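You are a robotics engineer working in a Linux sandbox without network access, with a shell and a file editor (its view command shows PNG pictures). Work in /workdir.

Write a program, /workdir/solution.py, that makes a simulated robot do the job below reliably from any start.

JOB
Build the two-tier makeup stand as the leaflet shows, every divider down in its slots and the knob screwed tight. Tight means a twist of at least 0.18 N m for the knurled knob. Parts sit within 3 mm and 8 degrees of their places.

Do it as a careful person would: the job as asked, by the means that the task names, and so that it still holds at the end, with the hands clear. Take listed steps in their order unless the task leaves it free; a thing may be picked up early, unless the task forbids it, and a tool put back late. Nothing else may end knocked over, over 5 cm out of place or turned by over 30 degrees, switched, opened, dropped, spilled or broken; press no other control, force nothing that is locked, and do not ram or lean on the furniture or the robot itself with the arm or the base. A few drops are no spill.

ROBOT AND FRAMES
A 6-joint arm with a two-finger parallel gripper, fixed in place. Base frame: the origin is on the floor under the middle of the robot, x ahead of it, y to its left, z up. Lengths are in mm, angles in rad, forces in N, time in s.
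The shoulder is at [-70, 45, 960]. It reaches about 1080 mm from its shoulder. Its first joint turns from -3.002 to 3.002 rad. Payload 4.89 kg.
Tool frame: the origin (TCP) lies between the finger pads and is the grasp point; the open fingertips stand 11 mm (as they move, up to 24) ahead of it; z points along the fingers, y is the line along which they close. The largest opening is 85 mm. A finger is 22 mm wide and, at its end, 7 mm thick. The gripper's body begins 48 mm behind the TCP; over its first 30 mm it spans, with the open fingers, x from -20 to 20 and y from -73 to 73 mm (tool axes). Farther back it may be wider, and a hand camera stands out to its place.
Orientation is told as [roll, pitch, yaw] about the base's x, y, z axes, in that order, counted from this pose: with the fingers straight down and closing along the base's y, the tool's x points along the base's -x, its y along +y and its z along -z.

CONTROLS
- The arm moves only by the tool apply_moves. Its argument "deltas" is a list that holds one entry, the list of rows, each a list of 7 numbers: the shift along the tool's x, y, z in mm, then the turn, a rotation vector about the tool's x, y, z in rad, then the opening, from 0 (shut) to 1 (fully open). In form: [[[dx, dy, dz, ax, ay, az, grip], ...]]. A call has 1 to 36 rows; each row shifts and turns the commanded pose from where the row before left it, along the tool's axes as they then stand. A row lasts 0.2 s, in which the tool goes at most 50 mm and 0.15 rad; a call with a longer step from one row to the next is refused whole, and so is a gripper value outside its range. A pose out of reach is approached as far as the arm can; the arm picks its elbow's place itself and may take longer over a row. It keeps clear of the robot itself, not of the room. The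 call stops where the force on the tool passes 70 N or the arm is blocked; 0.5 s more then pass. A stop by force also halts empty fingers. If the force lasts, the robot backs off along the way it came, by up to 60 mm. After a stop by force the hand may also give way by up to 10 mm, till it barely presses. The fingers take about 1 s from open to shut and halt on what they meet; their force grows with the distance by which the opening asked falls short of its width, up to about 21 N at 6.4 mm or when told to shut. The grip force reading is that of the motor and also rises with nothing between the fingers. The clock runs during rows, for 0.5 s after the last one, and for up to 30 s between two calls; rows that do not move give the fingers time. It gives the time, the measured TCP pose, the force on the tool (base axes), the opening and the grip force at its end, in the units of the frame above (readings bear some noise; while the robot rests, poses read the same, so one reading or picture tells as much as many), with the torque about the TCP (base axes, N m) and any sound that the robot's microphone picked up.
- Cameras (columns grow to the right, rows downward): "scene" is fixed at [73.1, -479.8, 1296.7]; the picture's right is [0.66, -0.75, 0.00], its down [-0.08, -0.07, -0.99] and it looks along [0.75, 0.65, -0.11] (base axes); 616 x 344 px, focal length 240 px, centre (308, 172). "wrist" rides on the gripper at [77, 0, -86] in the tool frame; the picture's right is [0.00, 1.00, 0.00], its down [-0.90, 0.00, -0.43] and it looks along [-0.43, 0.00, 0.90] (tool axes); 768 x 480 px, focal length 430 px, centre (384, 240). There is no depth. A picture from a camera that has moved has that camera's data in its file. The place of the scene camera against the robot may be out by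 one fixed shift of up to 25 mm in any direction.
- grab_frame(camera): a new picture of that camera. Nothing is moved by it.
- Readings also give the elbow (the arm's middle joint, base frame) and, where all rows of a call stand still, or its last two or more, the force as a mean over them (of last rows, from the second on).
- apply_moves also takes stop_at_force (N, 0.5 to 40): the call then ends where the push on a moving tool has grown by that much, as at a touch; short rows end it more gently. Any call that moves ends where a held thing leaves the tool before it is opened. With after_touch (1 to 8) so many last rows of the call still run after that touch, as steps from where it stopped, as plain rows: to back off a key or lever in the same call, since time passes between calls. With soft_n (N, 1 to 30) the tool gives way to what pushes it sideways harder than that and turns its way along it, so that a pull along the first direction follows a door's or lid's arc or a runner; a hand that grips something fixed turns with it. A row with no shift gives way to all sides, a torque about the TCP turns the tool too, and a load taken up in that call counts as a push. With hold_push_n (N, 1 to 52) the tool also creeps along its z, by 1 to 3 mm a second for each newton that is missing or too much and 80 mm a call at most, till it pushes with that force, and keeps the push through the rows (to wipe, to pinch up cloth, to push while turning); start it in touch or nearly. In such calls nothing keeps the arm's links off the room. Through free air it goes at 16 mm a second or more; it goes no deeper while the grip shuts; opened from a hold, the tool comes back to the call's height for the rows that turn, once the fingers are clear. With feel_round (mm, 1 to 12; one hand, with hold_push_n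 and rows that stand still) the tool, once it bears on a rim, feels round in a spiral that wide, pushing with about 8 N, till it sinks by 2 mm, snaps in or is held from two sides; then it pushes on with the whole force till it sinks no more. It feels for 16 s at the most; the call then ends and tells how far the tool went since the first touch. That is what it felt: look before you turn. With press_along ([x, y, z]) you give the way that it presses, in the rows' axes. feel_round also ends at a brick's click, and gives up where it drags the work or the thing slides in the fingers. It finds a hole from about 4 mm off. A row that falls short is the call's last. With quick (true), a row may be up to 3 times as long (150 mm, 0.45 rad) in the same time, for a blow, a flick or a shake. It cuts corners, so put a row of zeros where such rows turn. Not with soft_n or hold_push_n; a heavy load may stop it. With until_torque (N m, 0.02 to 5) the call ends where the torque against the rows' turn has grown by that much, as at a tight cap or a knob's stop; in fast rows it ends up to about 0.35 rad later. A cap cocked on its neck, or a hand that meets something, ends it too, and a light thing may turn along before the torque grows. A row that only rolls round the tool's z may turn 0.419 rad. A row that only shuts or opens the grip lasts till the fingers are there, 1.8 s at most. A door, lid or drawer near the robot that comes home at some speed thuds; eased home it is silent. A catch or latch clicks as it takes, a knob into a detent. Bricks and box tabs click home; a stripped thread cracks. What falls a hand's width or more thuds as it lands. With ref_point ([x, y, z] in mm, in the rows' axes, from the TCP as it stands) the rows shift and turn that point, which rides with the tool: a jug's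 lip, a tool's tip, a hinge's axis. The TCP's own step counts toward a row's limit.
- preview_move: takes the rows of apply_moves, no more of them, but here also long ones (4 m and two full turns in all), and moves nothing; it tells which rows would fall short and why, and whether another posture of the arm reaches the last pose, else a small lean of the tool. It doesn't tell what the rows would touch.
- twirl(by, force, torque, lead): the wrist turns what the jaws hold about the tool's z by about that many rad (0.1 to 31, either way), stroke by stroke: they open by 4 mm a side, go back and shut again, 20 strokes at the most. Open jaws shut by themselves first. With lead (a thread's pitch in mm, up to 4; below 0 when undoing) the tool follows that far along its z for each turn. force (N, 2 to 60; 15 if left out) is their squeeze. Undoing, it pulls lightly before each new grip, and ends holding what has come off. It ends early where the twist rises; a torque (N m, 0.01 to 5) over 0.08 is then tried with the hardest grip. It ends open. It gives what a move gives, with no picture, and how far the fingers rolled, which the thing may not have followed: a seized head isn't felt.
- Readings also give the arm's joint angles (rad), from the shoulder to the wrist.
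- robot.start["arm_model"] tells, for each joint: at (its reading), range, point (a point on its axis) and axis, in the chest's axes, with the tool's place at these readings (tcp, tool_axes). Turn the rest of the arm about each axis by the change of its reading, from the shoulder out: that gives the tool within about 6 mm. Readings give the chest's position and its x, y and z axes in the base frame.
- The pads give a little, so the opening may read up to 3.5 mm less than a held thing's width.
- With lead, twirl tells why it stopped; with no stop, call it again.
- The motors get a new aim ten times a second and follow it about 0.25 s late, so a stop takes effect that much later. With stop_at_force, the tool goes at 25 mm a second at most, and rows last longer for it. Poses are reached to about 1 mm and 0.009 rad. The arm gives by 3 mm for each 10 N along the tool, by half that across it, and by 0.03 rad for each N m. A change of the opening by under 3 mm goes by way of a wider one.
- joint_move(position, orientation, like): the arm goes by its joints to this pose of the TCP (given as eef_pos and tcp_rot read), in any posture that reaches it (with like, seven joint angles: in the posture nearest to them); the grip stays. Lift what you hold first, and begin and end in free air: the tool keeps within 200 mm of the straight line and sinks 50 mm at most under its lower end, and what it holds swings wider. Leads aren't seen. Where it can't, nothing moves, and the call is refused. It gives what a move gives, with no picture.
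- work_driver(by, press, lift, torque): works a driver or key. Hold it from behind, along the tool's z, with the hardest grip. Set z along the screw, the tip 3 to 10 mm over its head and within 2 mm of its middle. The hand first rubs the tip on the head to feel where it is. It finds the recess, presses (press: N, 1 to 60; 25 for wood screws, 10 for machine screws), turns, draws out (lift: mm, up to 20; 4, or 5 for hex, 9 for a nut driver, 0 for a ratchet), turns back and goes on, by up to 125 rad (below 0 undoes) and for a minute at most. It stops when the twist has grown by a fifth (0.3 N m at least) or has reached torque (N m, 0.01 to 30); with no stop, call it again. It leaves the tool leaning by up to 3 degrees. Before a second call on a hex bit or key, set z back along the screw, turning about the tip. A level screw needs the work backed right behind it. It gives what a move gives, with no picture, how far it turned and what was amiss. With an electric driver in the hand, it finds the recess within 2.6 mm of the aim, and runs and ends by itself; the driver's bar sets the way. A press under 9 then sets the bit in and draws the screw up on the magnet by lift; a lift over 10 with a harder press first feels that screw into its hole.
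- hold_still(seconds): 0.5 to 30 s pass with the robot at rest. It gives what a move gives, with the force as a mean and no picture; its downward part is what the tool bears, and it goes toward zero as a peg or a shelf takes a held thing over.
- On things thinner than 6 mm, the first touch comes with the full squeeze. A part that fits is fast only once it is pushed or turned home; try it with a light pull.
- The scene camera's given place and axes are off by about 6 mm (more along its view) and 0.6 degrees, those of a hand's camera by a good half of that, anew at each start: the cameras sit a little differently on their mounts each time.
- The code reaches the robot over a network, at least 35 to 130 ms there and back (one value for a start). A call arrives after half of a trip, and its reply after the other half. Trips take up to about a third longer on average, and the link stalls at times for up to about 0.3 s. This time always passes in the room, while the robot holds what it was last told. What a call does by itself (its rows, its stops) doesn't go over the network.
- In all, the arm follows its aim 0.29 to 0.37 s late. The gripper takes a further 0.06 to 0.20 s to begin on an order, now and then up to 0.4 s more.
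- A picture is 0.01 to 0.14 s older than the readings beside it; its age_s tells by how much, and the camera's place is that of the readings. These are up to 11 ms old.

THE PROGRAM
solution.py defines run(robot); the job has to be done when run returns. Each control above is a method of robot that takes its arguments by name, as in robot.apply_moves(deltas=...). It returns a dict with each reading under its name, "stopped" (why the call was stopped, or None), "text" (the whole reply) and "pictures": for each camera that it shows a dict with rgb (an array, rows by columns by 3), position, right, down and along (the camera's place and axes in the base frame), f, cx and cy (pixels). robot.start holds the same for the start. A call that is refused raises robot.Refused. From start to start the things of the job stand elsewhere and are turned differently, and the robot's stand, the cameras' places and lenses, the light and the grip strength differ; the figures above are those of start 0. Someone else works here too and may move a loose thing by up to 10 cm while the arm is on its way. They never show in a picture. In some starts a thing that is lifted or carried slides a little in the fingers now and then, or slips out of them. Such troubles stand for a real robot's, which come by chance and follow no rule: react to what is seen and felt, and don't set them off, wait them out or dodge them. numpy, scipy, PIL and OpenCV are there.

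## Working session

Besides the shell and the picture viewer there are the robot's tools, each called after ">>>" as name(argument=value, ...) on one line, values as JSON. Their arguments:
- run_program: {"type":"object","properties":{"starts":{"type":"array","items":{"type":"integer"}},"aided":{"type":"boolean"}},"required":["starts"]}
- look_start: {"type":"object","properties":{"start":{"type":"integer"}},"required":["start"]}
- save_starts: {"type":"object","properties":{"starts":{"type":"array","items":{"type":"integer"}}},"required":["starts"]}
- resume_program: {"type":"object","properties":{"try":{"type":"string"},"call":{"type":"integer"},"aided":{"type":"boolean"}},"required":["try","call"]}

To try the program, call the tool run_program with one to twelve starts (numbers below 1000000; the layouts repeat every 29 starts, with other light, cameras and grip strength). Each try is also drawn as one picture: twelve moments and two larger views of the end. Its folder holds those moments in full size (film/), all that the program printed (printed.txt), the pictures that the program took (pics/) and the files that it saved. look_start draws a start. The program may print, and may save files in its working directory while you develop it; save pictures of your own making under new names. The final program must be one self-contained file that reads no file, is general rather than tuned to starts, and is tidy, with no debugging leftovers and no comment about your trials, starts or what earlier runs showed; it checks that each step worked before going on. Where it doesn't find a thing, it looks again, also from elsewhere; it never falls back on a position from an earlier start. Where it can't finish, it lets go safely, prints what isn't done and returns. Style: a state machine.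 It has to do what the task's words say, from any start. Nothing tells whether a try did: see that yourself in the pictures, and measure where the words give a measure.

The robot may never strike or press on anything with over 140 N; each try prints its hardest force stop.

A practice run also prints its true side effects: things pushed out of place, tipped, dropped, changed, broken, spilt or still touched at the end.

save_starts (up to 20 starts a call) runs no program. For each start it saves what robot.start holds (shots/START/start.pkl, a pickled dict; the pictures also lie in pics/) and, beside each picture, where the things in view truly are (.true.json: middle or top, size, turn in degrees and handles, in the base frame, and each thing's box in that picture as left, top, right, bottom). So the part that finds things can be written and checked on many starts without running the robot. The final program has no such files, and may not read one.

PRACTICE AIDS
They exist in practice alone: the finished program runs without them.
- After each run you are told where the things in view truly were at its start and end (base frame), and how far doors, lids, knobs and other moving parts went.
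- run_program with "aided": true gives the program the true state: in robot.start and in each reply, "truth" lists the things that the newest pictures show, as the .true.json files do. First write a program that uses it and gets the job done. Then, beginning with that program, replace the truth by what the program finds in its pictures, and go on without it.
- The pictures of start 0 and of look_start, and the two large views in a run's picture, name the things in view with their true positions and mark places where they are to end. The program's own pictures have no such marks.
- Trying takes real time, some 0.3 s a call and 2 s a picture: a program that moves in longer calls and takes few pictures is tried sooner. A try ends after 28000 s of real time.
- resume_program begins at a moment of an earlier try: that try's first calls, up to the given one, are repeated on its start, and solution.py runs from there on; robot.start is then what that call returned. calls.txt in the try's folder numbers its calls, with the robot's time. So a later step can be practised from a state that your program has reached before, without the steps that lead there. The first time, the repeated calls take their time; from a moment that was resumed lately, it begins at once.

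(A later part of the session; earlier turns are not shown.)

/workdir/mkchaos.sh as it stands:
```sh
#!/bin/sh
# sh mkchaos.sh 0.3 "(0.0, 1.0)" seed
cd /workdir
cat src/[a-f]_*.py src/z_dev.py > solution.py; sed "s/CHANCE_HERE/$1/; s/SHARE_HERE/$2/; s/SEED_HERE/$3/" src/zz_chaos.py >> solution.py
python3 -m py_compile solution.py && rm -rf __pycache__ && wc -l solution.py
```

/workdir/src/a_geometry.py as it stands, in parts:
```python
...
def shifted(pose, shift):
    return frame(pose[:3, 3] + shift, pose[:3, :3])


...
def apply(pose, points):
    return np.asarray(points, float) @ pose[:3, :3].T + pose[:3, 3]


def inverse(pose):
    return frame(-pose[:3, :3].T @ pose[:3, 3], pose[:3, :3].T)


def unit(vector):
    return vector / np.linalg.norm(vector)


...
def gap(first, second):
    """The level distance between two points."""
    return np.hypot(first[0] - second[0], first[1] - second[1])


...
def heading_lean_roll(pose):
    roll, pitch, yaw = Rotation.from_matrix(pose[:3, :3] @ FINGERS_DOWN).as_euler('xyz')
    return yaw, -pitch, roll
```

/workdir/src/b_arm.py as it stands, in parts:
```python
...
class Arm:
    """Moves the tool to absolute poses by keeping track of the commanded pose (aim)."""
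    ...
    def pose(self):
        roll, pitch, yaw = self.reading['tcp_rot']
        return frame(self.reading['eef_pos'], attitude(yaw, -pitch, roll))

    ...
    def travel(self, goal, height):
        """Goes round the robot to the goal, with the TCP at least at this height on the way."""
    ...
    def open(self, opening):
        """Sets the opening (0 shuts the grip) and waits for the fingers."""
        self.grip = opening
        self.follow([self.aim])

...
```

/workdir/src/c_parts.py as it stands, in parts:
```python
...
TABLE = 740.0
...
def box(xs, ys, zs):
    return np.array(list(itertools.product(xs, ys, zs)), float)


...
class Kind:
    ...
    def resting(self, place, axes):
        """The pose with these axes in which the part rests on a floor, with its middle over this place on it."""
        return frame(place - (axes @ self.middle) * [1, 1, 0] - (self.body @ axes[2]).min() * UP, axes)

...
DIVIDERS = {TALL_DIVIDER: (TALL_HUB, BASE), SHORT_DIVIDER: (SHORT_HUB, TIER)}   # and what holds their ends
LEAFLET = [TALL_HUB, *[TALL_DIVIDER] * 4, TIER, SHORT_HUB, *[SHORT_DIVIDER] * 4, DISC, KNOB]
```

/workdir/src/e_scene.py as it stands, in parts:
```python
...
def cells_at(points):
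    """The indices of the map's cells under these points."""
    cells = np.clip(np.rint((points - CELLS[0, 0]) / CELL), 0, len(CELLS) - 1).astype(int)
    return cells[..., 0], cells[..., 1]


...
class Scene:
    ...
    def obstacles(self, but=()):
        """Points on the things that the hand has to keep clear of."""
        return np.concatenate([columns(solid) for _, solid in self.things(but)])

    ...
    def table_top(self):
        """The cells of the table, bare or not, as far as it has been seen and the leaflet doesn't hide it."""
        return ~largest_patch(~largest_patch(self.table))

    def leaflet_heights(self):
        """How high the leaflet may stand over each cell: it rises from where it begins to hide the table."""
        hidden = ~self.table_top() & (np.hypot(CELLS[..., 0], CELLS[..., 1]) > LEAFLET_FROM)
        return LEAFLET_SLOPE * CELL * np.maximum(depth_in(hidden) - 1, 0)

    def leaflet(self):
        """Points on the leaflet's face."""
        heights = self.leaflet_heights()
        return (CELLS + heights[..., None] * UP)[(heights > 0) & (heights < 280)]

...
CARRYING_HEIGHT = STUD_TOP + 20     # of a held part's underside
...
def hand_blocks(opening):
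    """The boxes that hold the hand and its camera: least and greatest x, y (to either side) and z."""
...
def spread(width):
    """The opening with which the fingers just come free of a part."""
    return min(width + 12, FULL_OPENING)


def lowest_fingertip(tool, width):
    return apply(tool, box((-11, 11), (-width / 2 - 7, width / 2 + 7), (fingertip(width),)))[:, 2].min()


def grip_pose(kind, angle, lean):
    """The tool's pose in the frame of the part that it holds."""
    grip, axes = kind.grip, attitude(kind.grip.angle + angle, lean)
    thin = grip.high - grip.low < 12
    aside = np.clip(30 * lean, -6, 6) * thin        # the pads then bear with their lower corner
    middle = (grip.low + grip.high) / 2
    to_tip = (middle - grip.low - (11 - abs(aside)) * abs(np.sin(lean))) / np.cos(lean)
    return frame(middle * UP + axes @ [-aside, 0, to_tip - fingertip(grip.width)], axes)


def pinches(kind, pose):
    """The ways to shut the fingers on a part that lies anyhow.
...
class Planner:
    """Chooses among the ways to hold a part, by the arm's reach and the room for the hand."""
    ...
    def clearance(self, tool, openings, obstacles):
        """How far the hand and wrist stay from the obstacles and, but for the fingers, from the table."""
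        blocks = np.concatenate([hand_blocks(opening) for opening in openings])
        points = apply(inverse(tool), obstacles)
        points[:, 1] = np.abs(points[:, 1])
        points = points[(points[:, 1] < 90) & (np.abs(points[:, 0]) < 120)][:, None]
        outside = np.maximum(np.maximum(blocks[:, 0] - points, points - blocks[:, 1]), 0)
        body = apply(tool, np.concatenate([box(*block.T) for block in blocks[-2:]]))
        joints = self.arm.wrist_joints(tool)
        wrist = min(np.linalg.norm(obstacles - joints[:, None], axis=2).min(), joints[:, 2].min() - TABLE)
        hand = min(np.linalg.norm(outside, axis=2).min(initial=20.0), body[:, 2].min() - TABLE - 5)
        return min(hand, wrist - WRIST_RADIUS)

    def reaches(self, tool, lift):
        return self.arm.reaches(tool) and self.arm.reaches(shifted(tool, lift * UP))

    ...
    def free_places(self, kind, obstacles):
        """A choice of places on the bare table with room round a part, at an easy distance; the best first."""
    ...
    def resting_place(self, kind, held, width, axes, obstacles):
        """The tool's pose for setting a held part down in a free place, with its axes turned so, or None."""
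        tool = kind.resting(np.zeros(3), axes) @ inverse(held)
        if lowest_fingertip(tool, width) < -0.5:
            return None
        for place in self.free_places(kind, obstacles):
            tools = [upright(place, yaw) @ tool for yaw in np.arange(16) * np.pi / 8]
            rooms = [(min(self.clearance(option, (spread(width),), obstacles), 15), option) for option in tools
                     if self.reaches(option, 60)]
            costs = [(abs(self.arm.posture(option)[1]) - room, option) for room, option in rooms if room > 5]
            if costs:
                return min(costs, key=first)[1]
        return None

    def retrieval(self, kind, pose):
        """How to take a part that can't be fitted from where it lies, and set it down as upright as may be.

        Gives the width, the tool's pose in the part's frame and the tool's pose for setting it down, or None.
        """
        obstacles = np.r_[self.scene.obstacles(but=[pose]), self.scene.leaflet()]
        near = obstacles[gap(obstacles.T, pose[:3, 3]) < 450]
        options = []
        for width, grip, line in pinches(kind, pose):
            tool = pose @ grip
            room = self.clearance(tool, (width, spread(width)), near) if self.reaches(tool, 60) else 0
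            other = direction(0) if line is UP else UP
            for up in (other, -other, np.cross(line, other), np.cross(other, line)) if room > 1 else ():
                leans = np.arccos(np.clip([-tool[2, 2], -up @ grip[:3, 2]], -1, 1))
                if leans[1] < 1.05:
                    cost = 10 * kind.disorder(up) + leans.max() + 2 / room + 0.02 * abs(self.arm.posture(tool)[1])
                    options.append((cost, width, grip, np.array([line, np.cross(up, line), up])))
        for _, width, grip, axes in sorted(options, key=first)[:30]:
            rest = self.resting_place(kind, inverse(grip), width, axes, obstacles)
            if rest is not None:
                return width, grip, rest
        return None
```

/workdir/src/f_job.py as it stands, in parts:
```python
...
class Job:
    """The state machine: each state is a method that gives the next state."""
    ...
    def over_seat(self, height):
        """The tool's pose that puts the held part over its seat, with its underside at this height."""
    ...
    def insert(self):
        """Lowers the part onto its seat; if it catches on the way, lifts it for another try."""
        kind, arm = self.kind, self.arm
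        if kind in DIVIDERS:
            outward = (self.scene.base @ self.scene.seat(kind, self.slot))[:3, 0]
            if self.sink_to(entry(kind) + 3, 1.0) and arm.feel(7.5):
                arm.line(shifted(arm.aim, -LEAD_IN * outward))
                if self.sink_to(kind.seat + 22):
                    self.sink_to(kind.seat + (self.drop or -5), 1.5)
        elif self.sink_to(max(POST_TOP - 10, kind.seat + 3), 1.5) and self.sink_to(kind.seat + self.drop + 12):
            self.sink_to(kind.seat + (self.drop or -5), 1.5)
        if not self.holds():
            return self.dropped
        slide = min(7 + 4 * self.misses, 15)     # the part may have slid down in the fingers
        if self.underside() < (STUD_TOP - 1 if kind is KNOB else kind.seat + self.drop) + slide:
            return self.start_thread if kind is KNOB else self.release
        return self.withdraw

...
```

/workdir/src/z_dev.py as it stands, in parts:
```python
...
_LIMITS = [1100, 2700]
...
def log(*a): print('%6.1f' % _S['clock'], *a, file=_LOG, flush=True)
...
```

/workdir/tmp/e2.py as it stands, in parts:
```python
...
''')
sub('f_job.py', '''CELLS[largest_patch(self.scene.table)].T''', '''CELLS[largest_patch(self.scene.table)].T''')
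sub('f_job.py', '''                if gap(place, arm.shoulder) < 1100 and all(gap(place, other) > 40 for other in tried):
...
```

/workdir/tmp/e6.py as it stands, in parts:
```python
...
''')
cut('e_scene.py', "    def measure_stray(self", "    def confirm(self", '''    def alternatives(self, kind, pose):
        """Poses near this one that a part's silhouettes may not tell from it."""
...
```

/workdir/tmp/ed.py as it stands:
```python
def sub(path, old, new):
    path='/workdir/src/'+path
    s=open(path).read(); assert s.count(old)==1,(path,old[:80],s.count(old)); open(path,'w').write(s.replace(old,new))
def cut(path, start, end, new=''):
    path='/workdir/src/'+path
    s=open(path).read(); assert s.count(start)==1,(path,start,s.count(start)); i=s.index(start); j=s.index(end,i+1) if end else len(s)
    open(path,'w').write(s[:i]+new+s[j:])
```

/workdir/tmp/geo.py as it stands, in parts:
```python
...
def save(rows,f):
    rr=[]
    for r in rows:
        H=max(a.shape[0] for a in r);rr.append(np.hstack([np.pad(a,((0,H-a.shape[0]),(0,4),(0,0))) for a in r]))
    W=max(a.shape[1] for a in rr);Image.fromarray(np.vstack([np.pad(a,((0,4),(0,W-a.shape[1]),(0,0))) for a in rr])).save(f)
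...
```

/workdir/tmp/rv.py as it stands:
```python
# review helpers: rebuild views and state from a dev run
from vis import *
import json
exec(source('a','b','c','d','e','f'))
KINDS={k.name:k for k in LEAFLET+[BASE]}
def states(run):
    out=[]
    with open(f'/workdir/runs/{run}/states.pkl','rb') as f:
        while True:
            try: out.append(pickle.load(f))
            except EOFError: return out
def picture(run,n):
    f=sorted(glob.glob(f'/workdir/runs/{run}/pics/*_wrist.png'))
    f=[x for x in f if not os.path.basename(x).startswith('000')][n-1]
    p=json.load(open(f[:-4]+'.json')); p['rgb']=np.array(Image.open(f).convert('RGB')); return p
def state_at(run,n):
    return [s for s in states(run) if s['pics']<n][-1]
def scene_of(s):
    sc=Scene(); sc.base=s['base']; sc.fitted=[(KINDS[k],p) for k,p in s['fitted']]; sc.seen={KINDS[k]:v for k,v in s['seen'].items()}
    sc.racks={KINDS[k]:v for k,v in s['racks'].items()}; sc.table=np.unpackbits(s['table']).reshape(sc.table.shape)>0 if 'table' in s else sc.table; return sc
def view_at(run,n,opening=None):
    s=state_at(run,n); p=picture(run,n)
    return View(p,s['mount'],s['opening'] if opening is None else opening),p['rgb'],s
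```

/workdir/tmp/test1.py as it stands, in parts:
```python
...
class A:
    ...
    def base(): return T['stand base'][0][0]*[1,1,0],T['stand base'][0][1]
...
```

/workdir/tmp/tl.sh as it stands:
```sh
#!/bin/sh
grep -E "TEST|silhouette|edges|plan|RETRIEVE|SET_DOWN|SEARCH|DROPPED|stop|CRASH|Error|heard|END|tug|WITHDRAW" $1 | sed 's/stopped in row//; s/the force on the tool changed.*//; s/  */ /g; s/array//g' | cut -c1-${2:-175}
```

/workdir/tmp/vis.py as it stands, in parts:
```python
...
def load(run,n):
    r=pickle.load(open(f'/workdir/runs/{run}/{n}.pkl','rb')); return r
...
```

View /workdir/tmp/m.png

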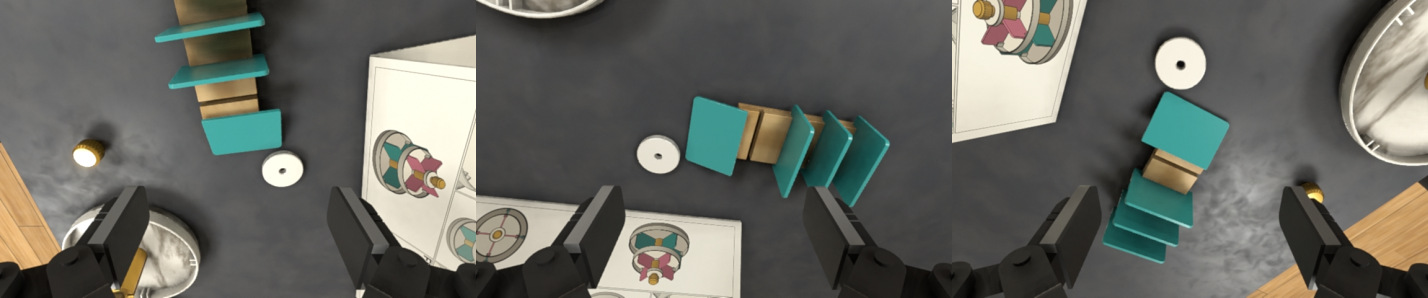

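```bash
cd /workdir/tmp && cat vis.py | head -30; cat > t35.py <<'E'
from rv import *
run=sys.argv[1]
s=[s for s in states(run) if s['state']=='retrieve'][-1]
sc=scene_of(s)
class R: start=pickle.load(open(glob.glob('/workdir/shots/*/start.pkl')[0],'rb'))
arm=Arm(R); pl=Planner(arm,sc)
kind=LEAFLET[len(sc.fitted)]; pose=s['own']['pose']
sc.seen[kind]=(1.0,[pose]+sc.seen[kind][1][1:])
print(kind.name, np.round(pose,2)); print({k.name:[np.round(p[:3,3]) for p in v[1]] for k,v in sc.seen.items()})
obst=np.r_[sc.obstacles(but=[pose]),sc.leaflet()]; near=obst[gap(obst.T,pose[:3,3])<450]
o1=sc.obstacles(but=[pose])
for width,grip,line in pinches(kind,pose):
    tool=pose@grip
    print('w%.0f'%width,np.round(line,1),np.round(heading_lean_roll(tool),2),'reach',pl.reaches(tool,60),'room %.1f'%pl.clearance(tool,(width,spread(width)),near),'no leaflet %.1f'%pl.clearance(tool,(width,spread(width)),o1))
print(pl.retrieval(kind,pose))
E
python3 t35.py 023_start47
```

```text
import pickle,sys,glob,os,time
import numpy as np,cv2
from PIL import Image
np.set_printoptions(precision=2,suppress=True,linewidth=200)
def source(*names):
    return ''.join(open(f).read() for n in names for f in sorted(glob.glob(f'/workdir/src/{n}_*.py')))
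def load(run,n):
    r=pickle.load(open(f'/workdir/runs/{run}/{n}.pkl','rb')); return r
def montage(ims,cols,out,sc=1):
    ims=[cv2.resize(a,None,fx=sc,fy=sc,interpolation=cv2.INTER_AREA if sc<1 else cv2.INTER_CUBIC) for a in ims]
    while len(ims)%cols: ims.append(ims[0]*0)
    Image.fromarray(np.vstack([np.hstack(ims[i:i+cols]) for i in range(0,len(ims),cols)])).save('/workdir/tmp/'+out)
def showmask(v,rgb):
    o=(rgb*0.45).astype(np.uint8)
    for c,col in dict(white=(255,255,255),brass=(255,200,0),teal=(0,255,220),pink=(255,80,200)).items(): o[v.masks[c]]=col
    return o
def overlay(v,rgb,kind,pose,hidden,sc=3,pad=25,size=None,text=''):
    pieces=v.outline(kind,pose)
    if kind.marks is not None: pieces=np.r_[pieces,kind.marks]
    P=np.asarray(pieces)@pose[:3,:3].T+pose[:3,3]
    uv=v.project(P.mean(1)); c=(uv.min(0)+uv.max(0))/2; h=size or (np.ptp(uv,axis=0).max()/2+pad); N=400; s=N/2/h
    M=np.array([[s,0,N/2-s*c[0]],[0,s,N/2-s*c[1]]])
    o=cv2.warpAffine(rgb,M,(N,N),flags=cv2.INTER_CUBIC)
    vis=v.shows(uv,hidden)
    for p,k in zip(uv@M[:,:2].T+M[:,2],vis): cv2.circle(o,(int(p[0]*16),int(p[1]*16)),12,(255,0,0) if k else (0,0,255),-1,cv2.LINE_AA,4)
    cv2.putText(o,text,(3,16),0,0.5,(255,255,0),1,cv2.LINE_AA)
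    return o
def layouts():
    import json
    out={}
tall divider [[  0.61  -0.29  -0.74 465.71]
 [  0.79   0.22   0.57 704.75]
 [  0.    -0.93   0.37 742.24]
 [  0.     0.     0.     1.  ]]
{'upper tier': [array([627., 311., 740.])], 'short hub': [array([837., 294., 740.])], 'base': [array([463., 459., 740.])], 'short divider': [array([797., 407., 746.]), array([781., 439., 746.]), array([765., 471., 746.]), array([749., 504., 746.])], 'knob': [array([329., 577., 740.])], 'top disc': [array([516., 717., 740.])], 'tall divider': [array([466., 705., 742.]), array([374., 763., 746.]), array([346., 785., 746.]), array([317., 807., 746.])]}
w82 [1. 0. 0.] [-0.66  1.    0.  ] reach True room -35.8 no leaflet -35.8
w82 [1. 0. 0.] [-0.66  0.87  0.  ] reach True room -21.1 no leaflet -21.1
w82 [1. 0. 0.] [-0.66  0.75  0.  ] reach True room -6.2 no leaflet -6.2
w82 [1. 0. 0.] [-0.66  0.62  0.  ] reach True room 0.0 no leaflet 0.0
w82 [1. 0. 0.] [-0.66  0.5   0.  ] reach True room 0.0 no leaflet 0.0
w82 [1. 0. 0.] [-0.66  0.37  0.  ] reach True room 0.0 no leaflet 0.0
w82 [1. 0. 0.] [-0.66  0.25  0.  ] reach True room 0.0 no leaflet 0.0
w82 [1. 0. 0.] [-0.66  0.12  0.  ] reach True room 8.0 no leaflet 8.0
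w82 [1. 0. 0.] [-0.66 -0.    0.  ] reach True room 10.0 no leaflet 10.0
w82 [1. 0. 0.] [-0.66 -0.12  0.  ] reach True room 9.0 no leaflet 9.0
w82 [1. 0. 0.] [-0.66 -0.25  0.  ] reach True room 8.2 no leaflet 8.2
w82 [1. 0. 0.] [-0.66 -0.37  0.  ] reach True room 8.0 no leaflet 8.0
w82 [1. 0. 0.] [-0.66 -0.5   0.  ] reach True room 7.1 no leaflet 7.1
w82 [1. 0. 0.] [-0.66 -0.62  0.  ] reach True room 7.0 no leaflet 7.0
w82 [1. 0. 0.] [-0.66 -0.75  0.  ] reach True room 7.2 no leaflet 7.2
w82 [1. 0. 0.] [-0.66 -0.87  0.  ] reach True room 7.1 no leaflet 7.1
w82 [1. 0. 0.] [-0.66 -1.    0.  ] reach True room 4.3 no leaflet 4.3
w82 [1. 0. 0.] [ 2.49  1.   -0.  ] reach True room -35.8 no leaflet -35.8
w82 [1. 0. 0.] [ 2.49  0.87 -0.  ] reach True room -21.1 no leaflet -21.1
w82 [1. 0. 0.] [ 2.49  0.75 -0.  ] reach True room -6.2 no leaflet -6.2
w82 [1. 0. 0.] [ 2.49  0.62 -0.  ] reach True room 7.0 no leaflet 7.0
w82 [1. 0. 0.] [ 2.49  0.5  -0.  ] reach True room 7.1 no leaflet 7.1
w82 [1. 0. 0.] [ 2.49  0.37 -0.  ] reach True room 8.0 no leaflet 8.0
w82 [1. 0. 0.] [ 2.49  0.25 -0.  ] reach True room 8.2 no leaflet 8.2
w82 [1. 0. 0.] [ 2.49  0.12 -0.  ] reach True room 9.0 no leaflet 9.0
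w82 [1. 0. 0.] [ 2.49 -0.   -0.  ] reach True room 10.0 no leaflet 10.0
w82 [1. 0. 0.] [ 2.49 -0.12 -0.  ] reach True room 9.2 no leaflet 9.2
w82 [1. 0. 0.] [ 2.49 -0.25 -0.  ] reach True room 8.2 no leaflet 8.2
w82 [1. 0. 0.] [ 2.49 -0.37 -0.  ] reach True room 6.8 no leaflet 6.8
w82 [1. 0. 0.] [ 2.49 -0.5  -0.  ] reach True room 0.0 no leaflet 0.0
w82 [1. 0. 0.] [ 2.49 -0.62 -0.  ] reach True room 0.0 no leaflet 0.0
w82 [1. 0. 0.] [ 2.49 -0.75 -0.  ] reach True room 0.0 no leaflet 0.0
w82 [1. 0. 0.] [ 2.49 -0.87 -0.  ] reach True room 0.0 no leaflet 0.0
w82 [1. 0. 0.] [ 2.49 -1.   -0.  ] reach True room 0.0 no leaflet 0.0
None
```

```bash
cd /workdir/tmp && cat >> t35.py <<'E'
orig=pl.resting_place
def rp(kind,held,width,axes,obstacles):
    tool=kind.resting(np.zeros(3),axes)@inverse(held)
    r=orig(kind,held,width,axes,obstacles)
    print('  rest',np.round(axes[2],1),np.round(heading_lean_roll(tool),2),'tip %.1f'%lowest_fingertip(tool,width),len(pl.free_places(kind,obstacles)),r is not None); return r
pl.resting_place=rp
pl.retrieval(kind,pose)
img=np.dstack([sc.table*120,sc.table_top()*200,(sc.leaflet_heights()>0)*90]).astype(np.uint8)
for p in o1[::7]: img[cells_at(p)]=(255,255,255)
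Image.fromarray(img[150:,150:]).resize((680,680),0).save('m.png')
E
python3 t35.py 023_start47 | grep rest
```

```text
  rest [0. 0. 1.] [ 1.57  0.82 -0.  ] tip 15.8 10 False
  rest [0. 0. 1.] [ 1.57  0.94 -0.  ] tip 15.8 10 False
  rest [-0. -0. -1.] [-1.57  0.95  0.  ] tip 15.2 10 False
  rest [ 0. -1.  0.] [-1.57  0.25  0.  ] tip -9.5 10 False
  rest [ 0. -1.  0.] [ 1.57 -0.25  0.  ] tip -9.5 10 False
  rest [ 0. -1.  0.] [-1.57  0.13  0.  ] tip -8.3 10 False
  rest [ 0. -1.  0.] [ 1.57 -0.13  0.  ] tip -8.3 10 False
  rest [ 0. -1.  0.] [ 1.57 -0.38  0.  ] tip -10.4 10 False
  rest [ 0. -1.  0.] [-1.57  0.38  0.  ] tip -10.4 10 False
  rest [ 0. -1.  0.] [-1.57  0.   -0.  ] tip -7.0 10 False
  rest [ 0. -1.  0.] [ 1.57 -0.    0.  ] tip -7.0 10 False
  rest [ 0. -1.  0.] [ 1.57 -0.5   0.  ] tip -11.2 10 False
  rest [ 0. -1.  0.] [-1.57  0.5   0.  ] tip -11.2 10 False
  rest [ 0. -1.  0.] [-1.57 -0.12  0.  ] tip -7.7 10 False
  rest [ 0. -1.  0.] [1.57 0.12 0.  ] tip -7.7 10 False
  rest [ 0. -1.  0.] [ 1.57 -0.63  0.  ] tip -11.7 10 False
  rest [ 0. -1.  0.] [-1.57 -0.25 -0.  ] tip -8.4 10 False
  rest [ 0. -1.  0.] [1.57 0.25 0.  ] tip -8.4 10 False
  rest [ 0. -1.  0.] [-1.57 -0.37  0.  ] tip -9.0 10 False
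  rest [ 0. -1.  0.] [ 1.57 -0.75  0.  ] tip -12.1 10 False
  rest [ 0. -1.  0.] [-1.57 -0.5   0.  ] tip -9.6 10 False
  rest [ 0. -1.  0.] [-1.57 -0.62  0.  ] tip -10.3 10 False
```

```bash
cd /workdir && for r in 019_start0 019_start12 019_start15 019_start32 019_start5 023_start51; do echo "== $r"; grep -B7 -A1 "DROPPED" runs/$r/log.txt | grep -E "LIFT|CARRY|ALIGN|DROPPED|stop|hear|sound" | cut -c1-170; done; sh tmp/tl.sh runs/023_start51/log.txt | head -30; sed -n 34,40p runs/023_start51/calls.txt | cut -c1-200
```

```text
== 019_start0
  63.6 #32 p15 LIFT tall hub w37.3 under 739.7 F [-0.32  0.11 -0.08]
  65.6 #33 p15 CARRY tall hub w37.3 under 774.7 F [-0.8  0.9 -1.3]
  68.0    #34 stop [624.3, 596.0, 967.9] [-1.1, 0.3, 0.7] stopped in row 9: the held thing left the tool; the commande
  68.0 #34 p15 ALIGN tall hub w0.0 under 901.5 F [-1.1  0.3  0.7]
  68.0 #34 p15 DROPPED tall hub w0.0 under 901.5 F [-1.1  0.3  0.7]
== 019_start12
  62.3 #32 p15 LIFT tall hub w37.1 under 739.7 F [ 0.02 -0.11  0.05]
  64.2 #33 p15 CARRY tall hub w37.1 under 774.7 F [-0.3  0.4 -2.1]
  66.9    #34 stop [750.9, 90.0, 969.1] [-0.8, -1.0, -1.0] stopped in row 11: the held thing left the tool; the command
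  66.9    #34 heard: thud
  66.9 #34 p15 ALIGN tall hub w0.0 under 902.7 F [-0.8 -1.  -1. ]
  66.9 #34 p15 DROPPED tall hub w0.0 under 902.7 F [-0.8 -1.  -1. ]
== 019_start15
  58.1 #30 p14 LIFT tall hub w37.1 under 739.5 F [ 0.03 -0.31  0.16]
  60.2 #31 p14 CARRY tall hub w37.1 under 774.5 F [ 0.8  0.2 -0.9]
  63.0    #32 stop [424.9, 579.0, 968.4] [1.2, 0.8, -0.9] stopped in row 11: the held thing left the tool; the command
  63.0    #32 heard: thud
  63.0 #32 p14 ALIGN tall hub w0.2 under 901.6 F [ 1.2  0.8 -0.9]
  63.0 #32 p14 DROPPED tall hub w0.2 under 901.6 F [ 1.2  0.8 -0.9]
== 019_start32
 114.2 #66 p23 LIFT tall divider w3.8 under 746.4 F [0.03 0.33 0.09]
 117.1    #67 stop [264.3, 713.3, 870.2] [0.1, -0.1, 0.0] stopped in row 9: the held thing left the tool; the commande
 117.1 #67 p23 DROPPED tall divider w0.2 under 807.6 F [ 0.1 -0.1  0. ]
 452.3 #268 p77 LIFT short divider w4.1 under 745.6 F [-0.14  0.11 -0.3 ]
 454.7 #269 p77 CARRY short divider w4.1 under 795.6 F [-0.8  0.6 -0.7]
 458.9    #270 stop [524.5, 685.1, 945.8] [0.2, -0.6, 0.3] stopped in row 17: the held thing left the tool; the command
 458.9    #270 heard: thud
 458.9 #270 p77 ALIGN short divider w0.1 under 902.8 F [ 0.2 -0.6  0.3]
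 458.9 #270 p77 DROPPED short divider w0.1 under 902.8 F [ 0.2 -0.6  0.3]
== 019_start5
 659.9 #385 p112 LIFT short divider w4.0 under 745.9 F [0.01 0.13 0.  ]
 662.8    #386 stop [818.8, 440.0, 838.8] [-0.6, 1.2, -0.2] stopped in row 7: the held thing left the tool; the commande
 662.8 #386 p112 DROPPED short divider w0.0 under 796.2 F [-0.6  1.2 -0.2]
== 023_start51
  65.7 #34 p16 LIFT tall hub w37.4 under 740.4 F [-0.08  0.07  0.13]
  67.7 #35 p16 CARRY tall hub w37.4 under 775.4 F [ 0.1 -0.6 -1.4]
  72.8    #36 stop [426.3, 672.1, 966.6] [-0.5, 1.0, 0.0] stopped in row 17: the held thing left the tool; the command
  72.8 #36 p16 ALIGN tall hub w0.1 under 901.3 F [-0.5  1.   0. ]
  72.8 #36 p16 DROPPED tall hub w0.1 under 901.3 F [-0.5  1.   0. ]
 72.8 #36 stop [426.3, 672.1, 966.6] [-0.5, 1.0, 0.0] 17: the held thing left the tool; the command
 72.8 #36 p16 DROPPED tall hub w0.1 under 901.3 F [-0.5 1. 0. ]
 75.4 p17 edges 1 tall hub mid[427.8 673.3 787.0] up[0.00 0.00 1.00] low 756.0 err(44.8 -42.7 12.0 y15.3 t90) share 0.00 dz 0.0
 79.4 p18 edges 2 tall hub mid[427.7 673.9 787.0] up[0.00 0.00 1.00] low 756.0 err(44.7 -42.1 12.0 y15.5 t90) share 0.00 dz 0.0
 85.5 p19 edges 3 tall hub mid[427.5 673.5 787.0] up[0.00 0.00 1.00] low 756.0 err(44.5 -42.5 12.0 y15.2 t90) share 0.00 dz 0.0
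 89.1 p20 edges 4 tall hub mid[427.7 673.5 791.6] up[0.00 0.00 1.00] low 760.6 err(44.7 -42.5 16.6 y15.5 t90) share 0.02 dz 4.6
 91.9 p21 edges 5 tall hub mid[428.0 673.4 791.2] up[0.00 0.00 1.00] low 760.2 err(45.0 -42.6 16.2 y15.3 t90) share 0.02 dz 4.2
 91.9 #46 p21 SEARCH tall hub w84.7 F [0.2 0.1 0. ]
 107.9 p25 silhouette [383.37 726.93] mid[382.9 716.9 776.4] up[-0.99 0.11 0.05] low 756.0 err(-0.1 0.9 1.4 y-23.2 t90)
 107.9 p25 edges 3 tall hub mid[383.0 715.5 775.0] up[-0.00 1.00 0.00] low 756.0 err(-0.0 -0.5 0.0 y0.1 t90) STRAY
 107.9 #54 p25 RETRIEVE tall hub w84.7 F [ 0.6 0.2 -0.6]
 107.9 plan ('width 62', ([-0.64, -0. , 0. ]), ([ 1.18, -0. , 0. ]), 'mid[256.0 592.0 759.0] up[0.00 1.00 0.00] low 740.0 err(-127.0 -124.0 -16.0 y14.5 t90)')
 132.8 #64 p28 SET_DOWN tall hub w62.0 under 825.6 F [-0.7 -0.3 -0.6]
 146.8 #69 stop [254.4, 591.2, 767.2] [-0.3, -0.2, -0.1] 12: 
 152.5 #73 p29 SEARCH tall hub w74.7 F [ 0.5 0.7 -0.2]
 169.4 p33 silhouette [254.98 593.86] mid[256.0 594.5 759.2] up[-0.82 0.57 -0.01] low 740.0 err(-0.0 0.5 0.2 y0.6 t90)
 169.4 p33 edges 3 tall hub mid[256.0 594.2 759.0] up[0.00 1.00 0.00] low 740.0 err(0.0 0.2 0.0 y-0.3 t90) STRAY
 169.4 #81 p33 RETRIEVE tall hub w85.3 F [-0.5 -0.7 -0.5]
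 169.4 plan ('width 38', ([-0.39, -0.75, -0. ]), ([1.18, 0.82, 0. ]), 'mid[256.0 592.0 771.0] up[-0.00 0.00 -1.00] low 740.0 err(0.0 -2.0 12.0 y-0.5 t90)')
 195.3 #93 p37 SET_DOWN tall hub w37.6 under 808.5 F [-0.3 0.6 -1.2]
 209.7 #98 stop [253.1, 582.9, 780.2] [-0.4, 1.2, 1.9] 12: 
 215.1 #102 p38 SEARCH tall hub w49.4 F [ 0.1 0.3 -0.1]
 231.9 p42 silhouette [260.6 602.31] mid[257.5 593.6 771.5] up[-0.00 0.03 1.00] low 740.0 err(0.5 0.6 0.5 y14.2 t0)
 231.9 p42 edges 3 tall hub mid[257.5 593.1 771.0] up[0.00 0.00 1.00] low 740.0 err(0.5 0.1 0.0 y-37.8 t0) STRAY
 275.6 p49 edges 1 tall hub mid[428.3 674.2 787.0] up[0.00 0.00 1.00] low 756.0 err(0.3 0.2 0.0 y0.1 t0) share 0.78 dz 0.0
 324.4 #164 stop [475.8, 654.5, 819.6] [-0.1, -0.2, 0.6] 18: 
 335.0 p58 edges 1 tall divider mid[476.9 655.6 785.1] up[0.00 -0.00 1.00] low 755.0 err(0.9 0.6 -0.9 y-0.2 t0) share 0.94 dz 1.0
 380.2 #195 stop [446.7, 721.5, 819.1] [-0.1, 0.3, 1.0] 18: 
 390.8 p65 edges 1 tall divider mid[447.8 721.3 785.2] up[-0.00 -0.00 1.00] low 755.2 err(1.8 0.3 -0.8 y0.1 t0) share 0.92 dz 0.8
 439.4 #231 stop [379.2, 693.2, 821.8] [-0.2, -0.7, 0.7] 17: 
34 65.8 s grab_frame
35 67.7 s apply_moves
36 72.8 s apply_moves
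37 75.4 s apply_moves
38 75.5 s grab_frame
39 79.4 s apply_moves
40 79.6 s grab_frame
```

```bash
cd /workdir && python3 - <<'E'
import sys; sys.path.insert(0,'tmp')
from ed import *
sub('f_job.py', """        slide = min(7 + 4 * self.misses, 15)     # the part may have slid down in the fingers
""", """        slide = kind.grip.high - kind.grip.low + 2      # the part may have slid down this far in the fingers
        if kind in DIVIDERS:
            slide = min(slide, 7 + 4 * self.misses)     # but it may also stand on the tray's ribs
""")
sub('e_scene.py', """        body = apply(tool, np.concatenate([box(*block.T) for block in blocks[-2:]]))
        joints""", """        joints""")
sub('e_scene.py', """        hand = min(np.linalg.norm(outside, axis=2).min(initial=20.0), body[:, 2].min() - TABLE - 5)
""", """        hand = min(np.linalg.norm(outside, axis=2).min(initial=20.0), lowest_of_body(tool) - TABLE - 5)
""")
sub('e_scene.py', """def grip_pose(kind, angle, lean):""", """def lowest_of_body(tool):
    return min(apply(tool, box(*block.T))[:, 2].min() for block in hand_blocks(0)[-2:])


def grip_pose(kind, angle, lean):""")
sub('e_scene.py', """        if lowest_fingertip(tool, width) < -0.5:
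            return None
""", """        if lowest_fingertip(tool, width) < -0.5 or lowest_of_body(tool) < 10:
            return None
""")
sub('e_scene.py', """            for up in (other, -other, np.cross(line, other), np.cross(other, line)) if room > 1 else ():
""", """            as_it_lies = unit(pose[2, :3] - line * (line @ pose[2, :3]))
            for up in (other, -other, np.cross(line, other), np.cross(other, line), as_it_lies) if room > 1 else ():
""")
sub('e_scene.py', "sorted(options, key=first)[:30]:", "sorted(options, key=first):")
E
cd tmp; time python3 t35.py 023_start47 | grep -E "rest"
```

```text
  rest [0. 0. 1.] [ 1.57  0.82 -0.  ] tip 15.8 10 False
  rest [0. 0. 1.] [ 1.57  0.94 -0.  ] tip 15.8 10 False
  rest [-0. -0. -1.] [-1.57  0.95  0.  ] tip 15.2 10 False
  rest [ 0.  -0.9  0.4] [ 1.57 -0.    0.  ] tip 3.9 10 True
real	0m1.273s
user	0m1.326s
sys	0m0.091s
```

```bash
cd /workdir && cat > src/zz_chaos.py <<'E'

# ---- chaos test (practice only): the whole job, letting parts go at random points of the lift or the carry
_LIMITS[:] = 2000, 4200
_C = dict(done=set(), rng=None)
_carry = Job.carry
def carry(self):
    if _C['rng'] is None:
        _C['rng'] = np.random.default_rng(int(abs(self.robot.start['eef_pos'][0]) * 10 + abs(self.robot.start['ft_force'][0]) * 1000 + abs(self.scene.base[0, 3])) + SEED_HERE)
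    rng, n = _C['rng'], len(self.scene.fitted)
    if n in _C['done']: return _carry(self)
    _C['done'].add(n)
    if rng.uniform() > CHANCE_HERE: return _carry(self)
    arm = self.arm
    if self.kind in DIVIDERS and rng.uniform() < 0.4:
        shift = np.r_[rng.uniform(-6, 6, 2), rng.uniform(-20, 30)]
        arm.line(shifted(arm.aim, shift))
        arm.open(self.width + 6)
        log('TEST drop', self.kind.name, 'at the lift', shift)
        return self.dropped
    placing = self.planner.placing(self.kind, self.held, self.slot, self.scene.obstacles())
    if placing is None: return _carry(self)
    self.angle, self.drop = placing
    goal, share = self.over_seat(CARRYING_HEIGHT), rng.uniform(*SHARE_HERE)
    follow, path = arm.follow, []
    arm.follow = lambda p, **k: path.extend(p)
    arm.travel(goal, goal[2, 3]); del arm.follow
    k = min(int(share * len(path)), len(path) - 1)
    if k > 2: arm.follow(path[:k - 2])
    arm.grip = min(self.width + 6, 85)
    arm.follow(path[max(k - 2, 0):k + 1])
    log('TEST drop', self.kind.name, 'share %.2f at %.0f from the base' % (share, gap((arm.aim @ self.held)[:3, 3], self.scene.base[:3, 3])))
    return self.dropped
Job.carry = carry
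E
sh mkchaos.sh 0.33 "(0.45, 1.0)" 1
```

```text
1817 solution.py
```

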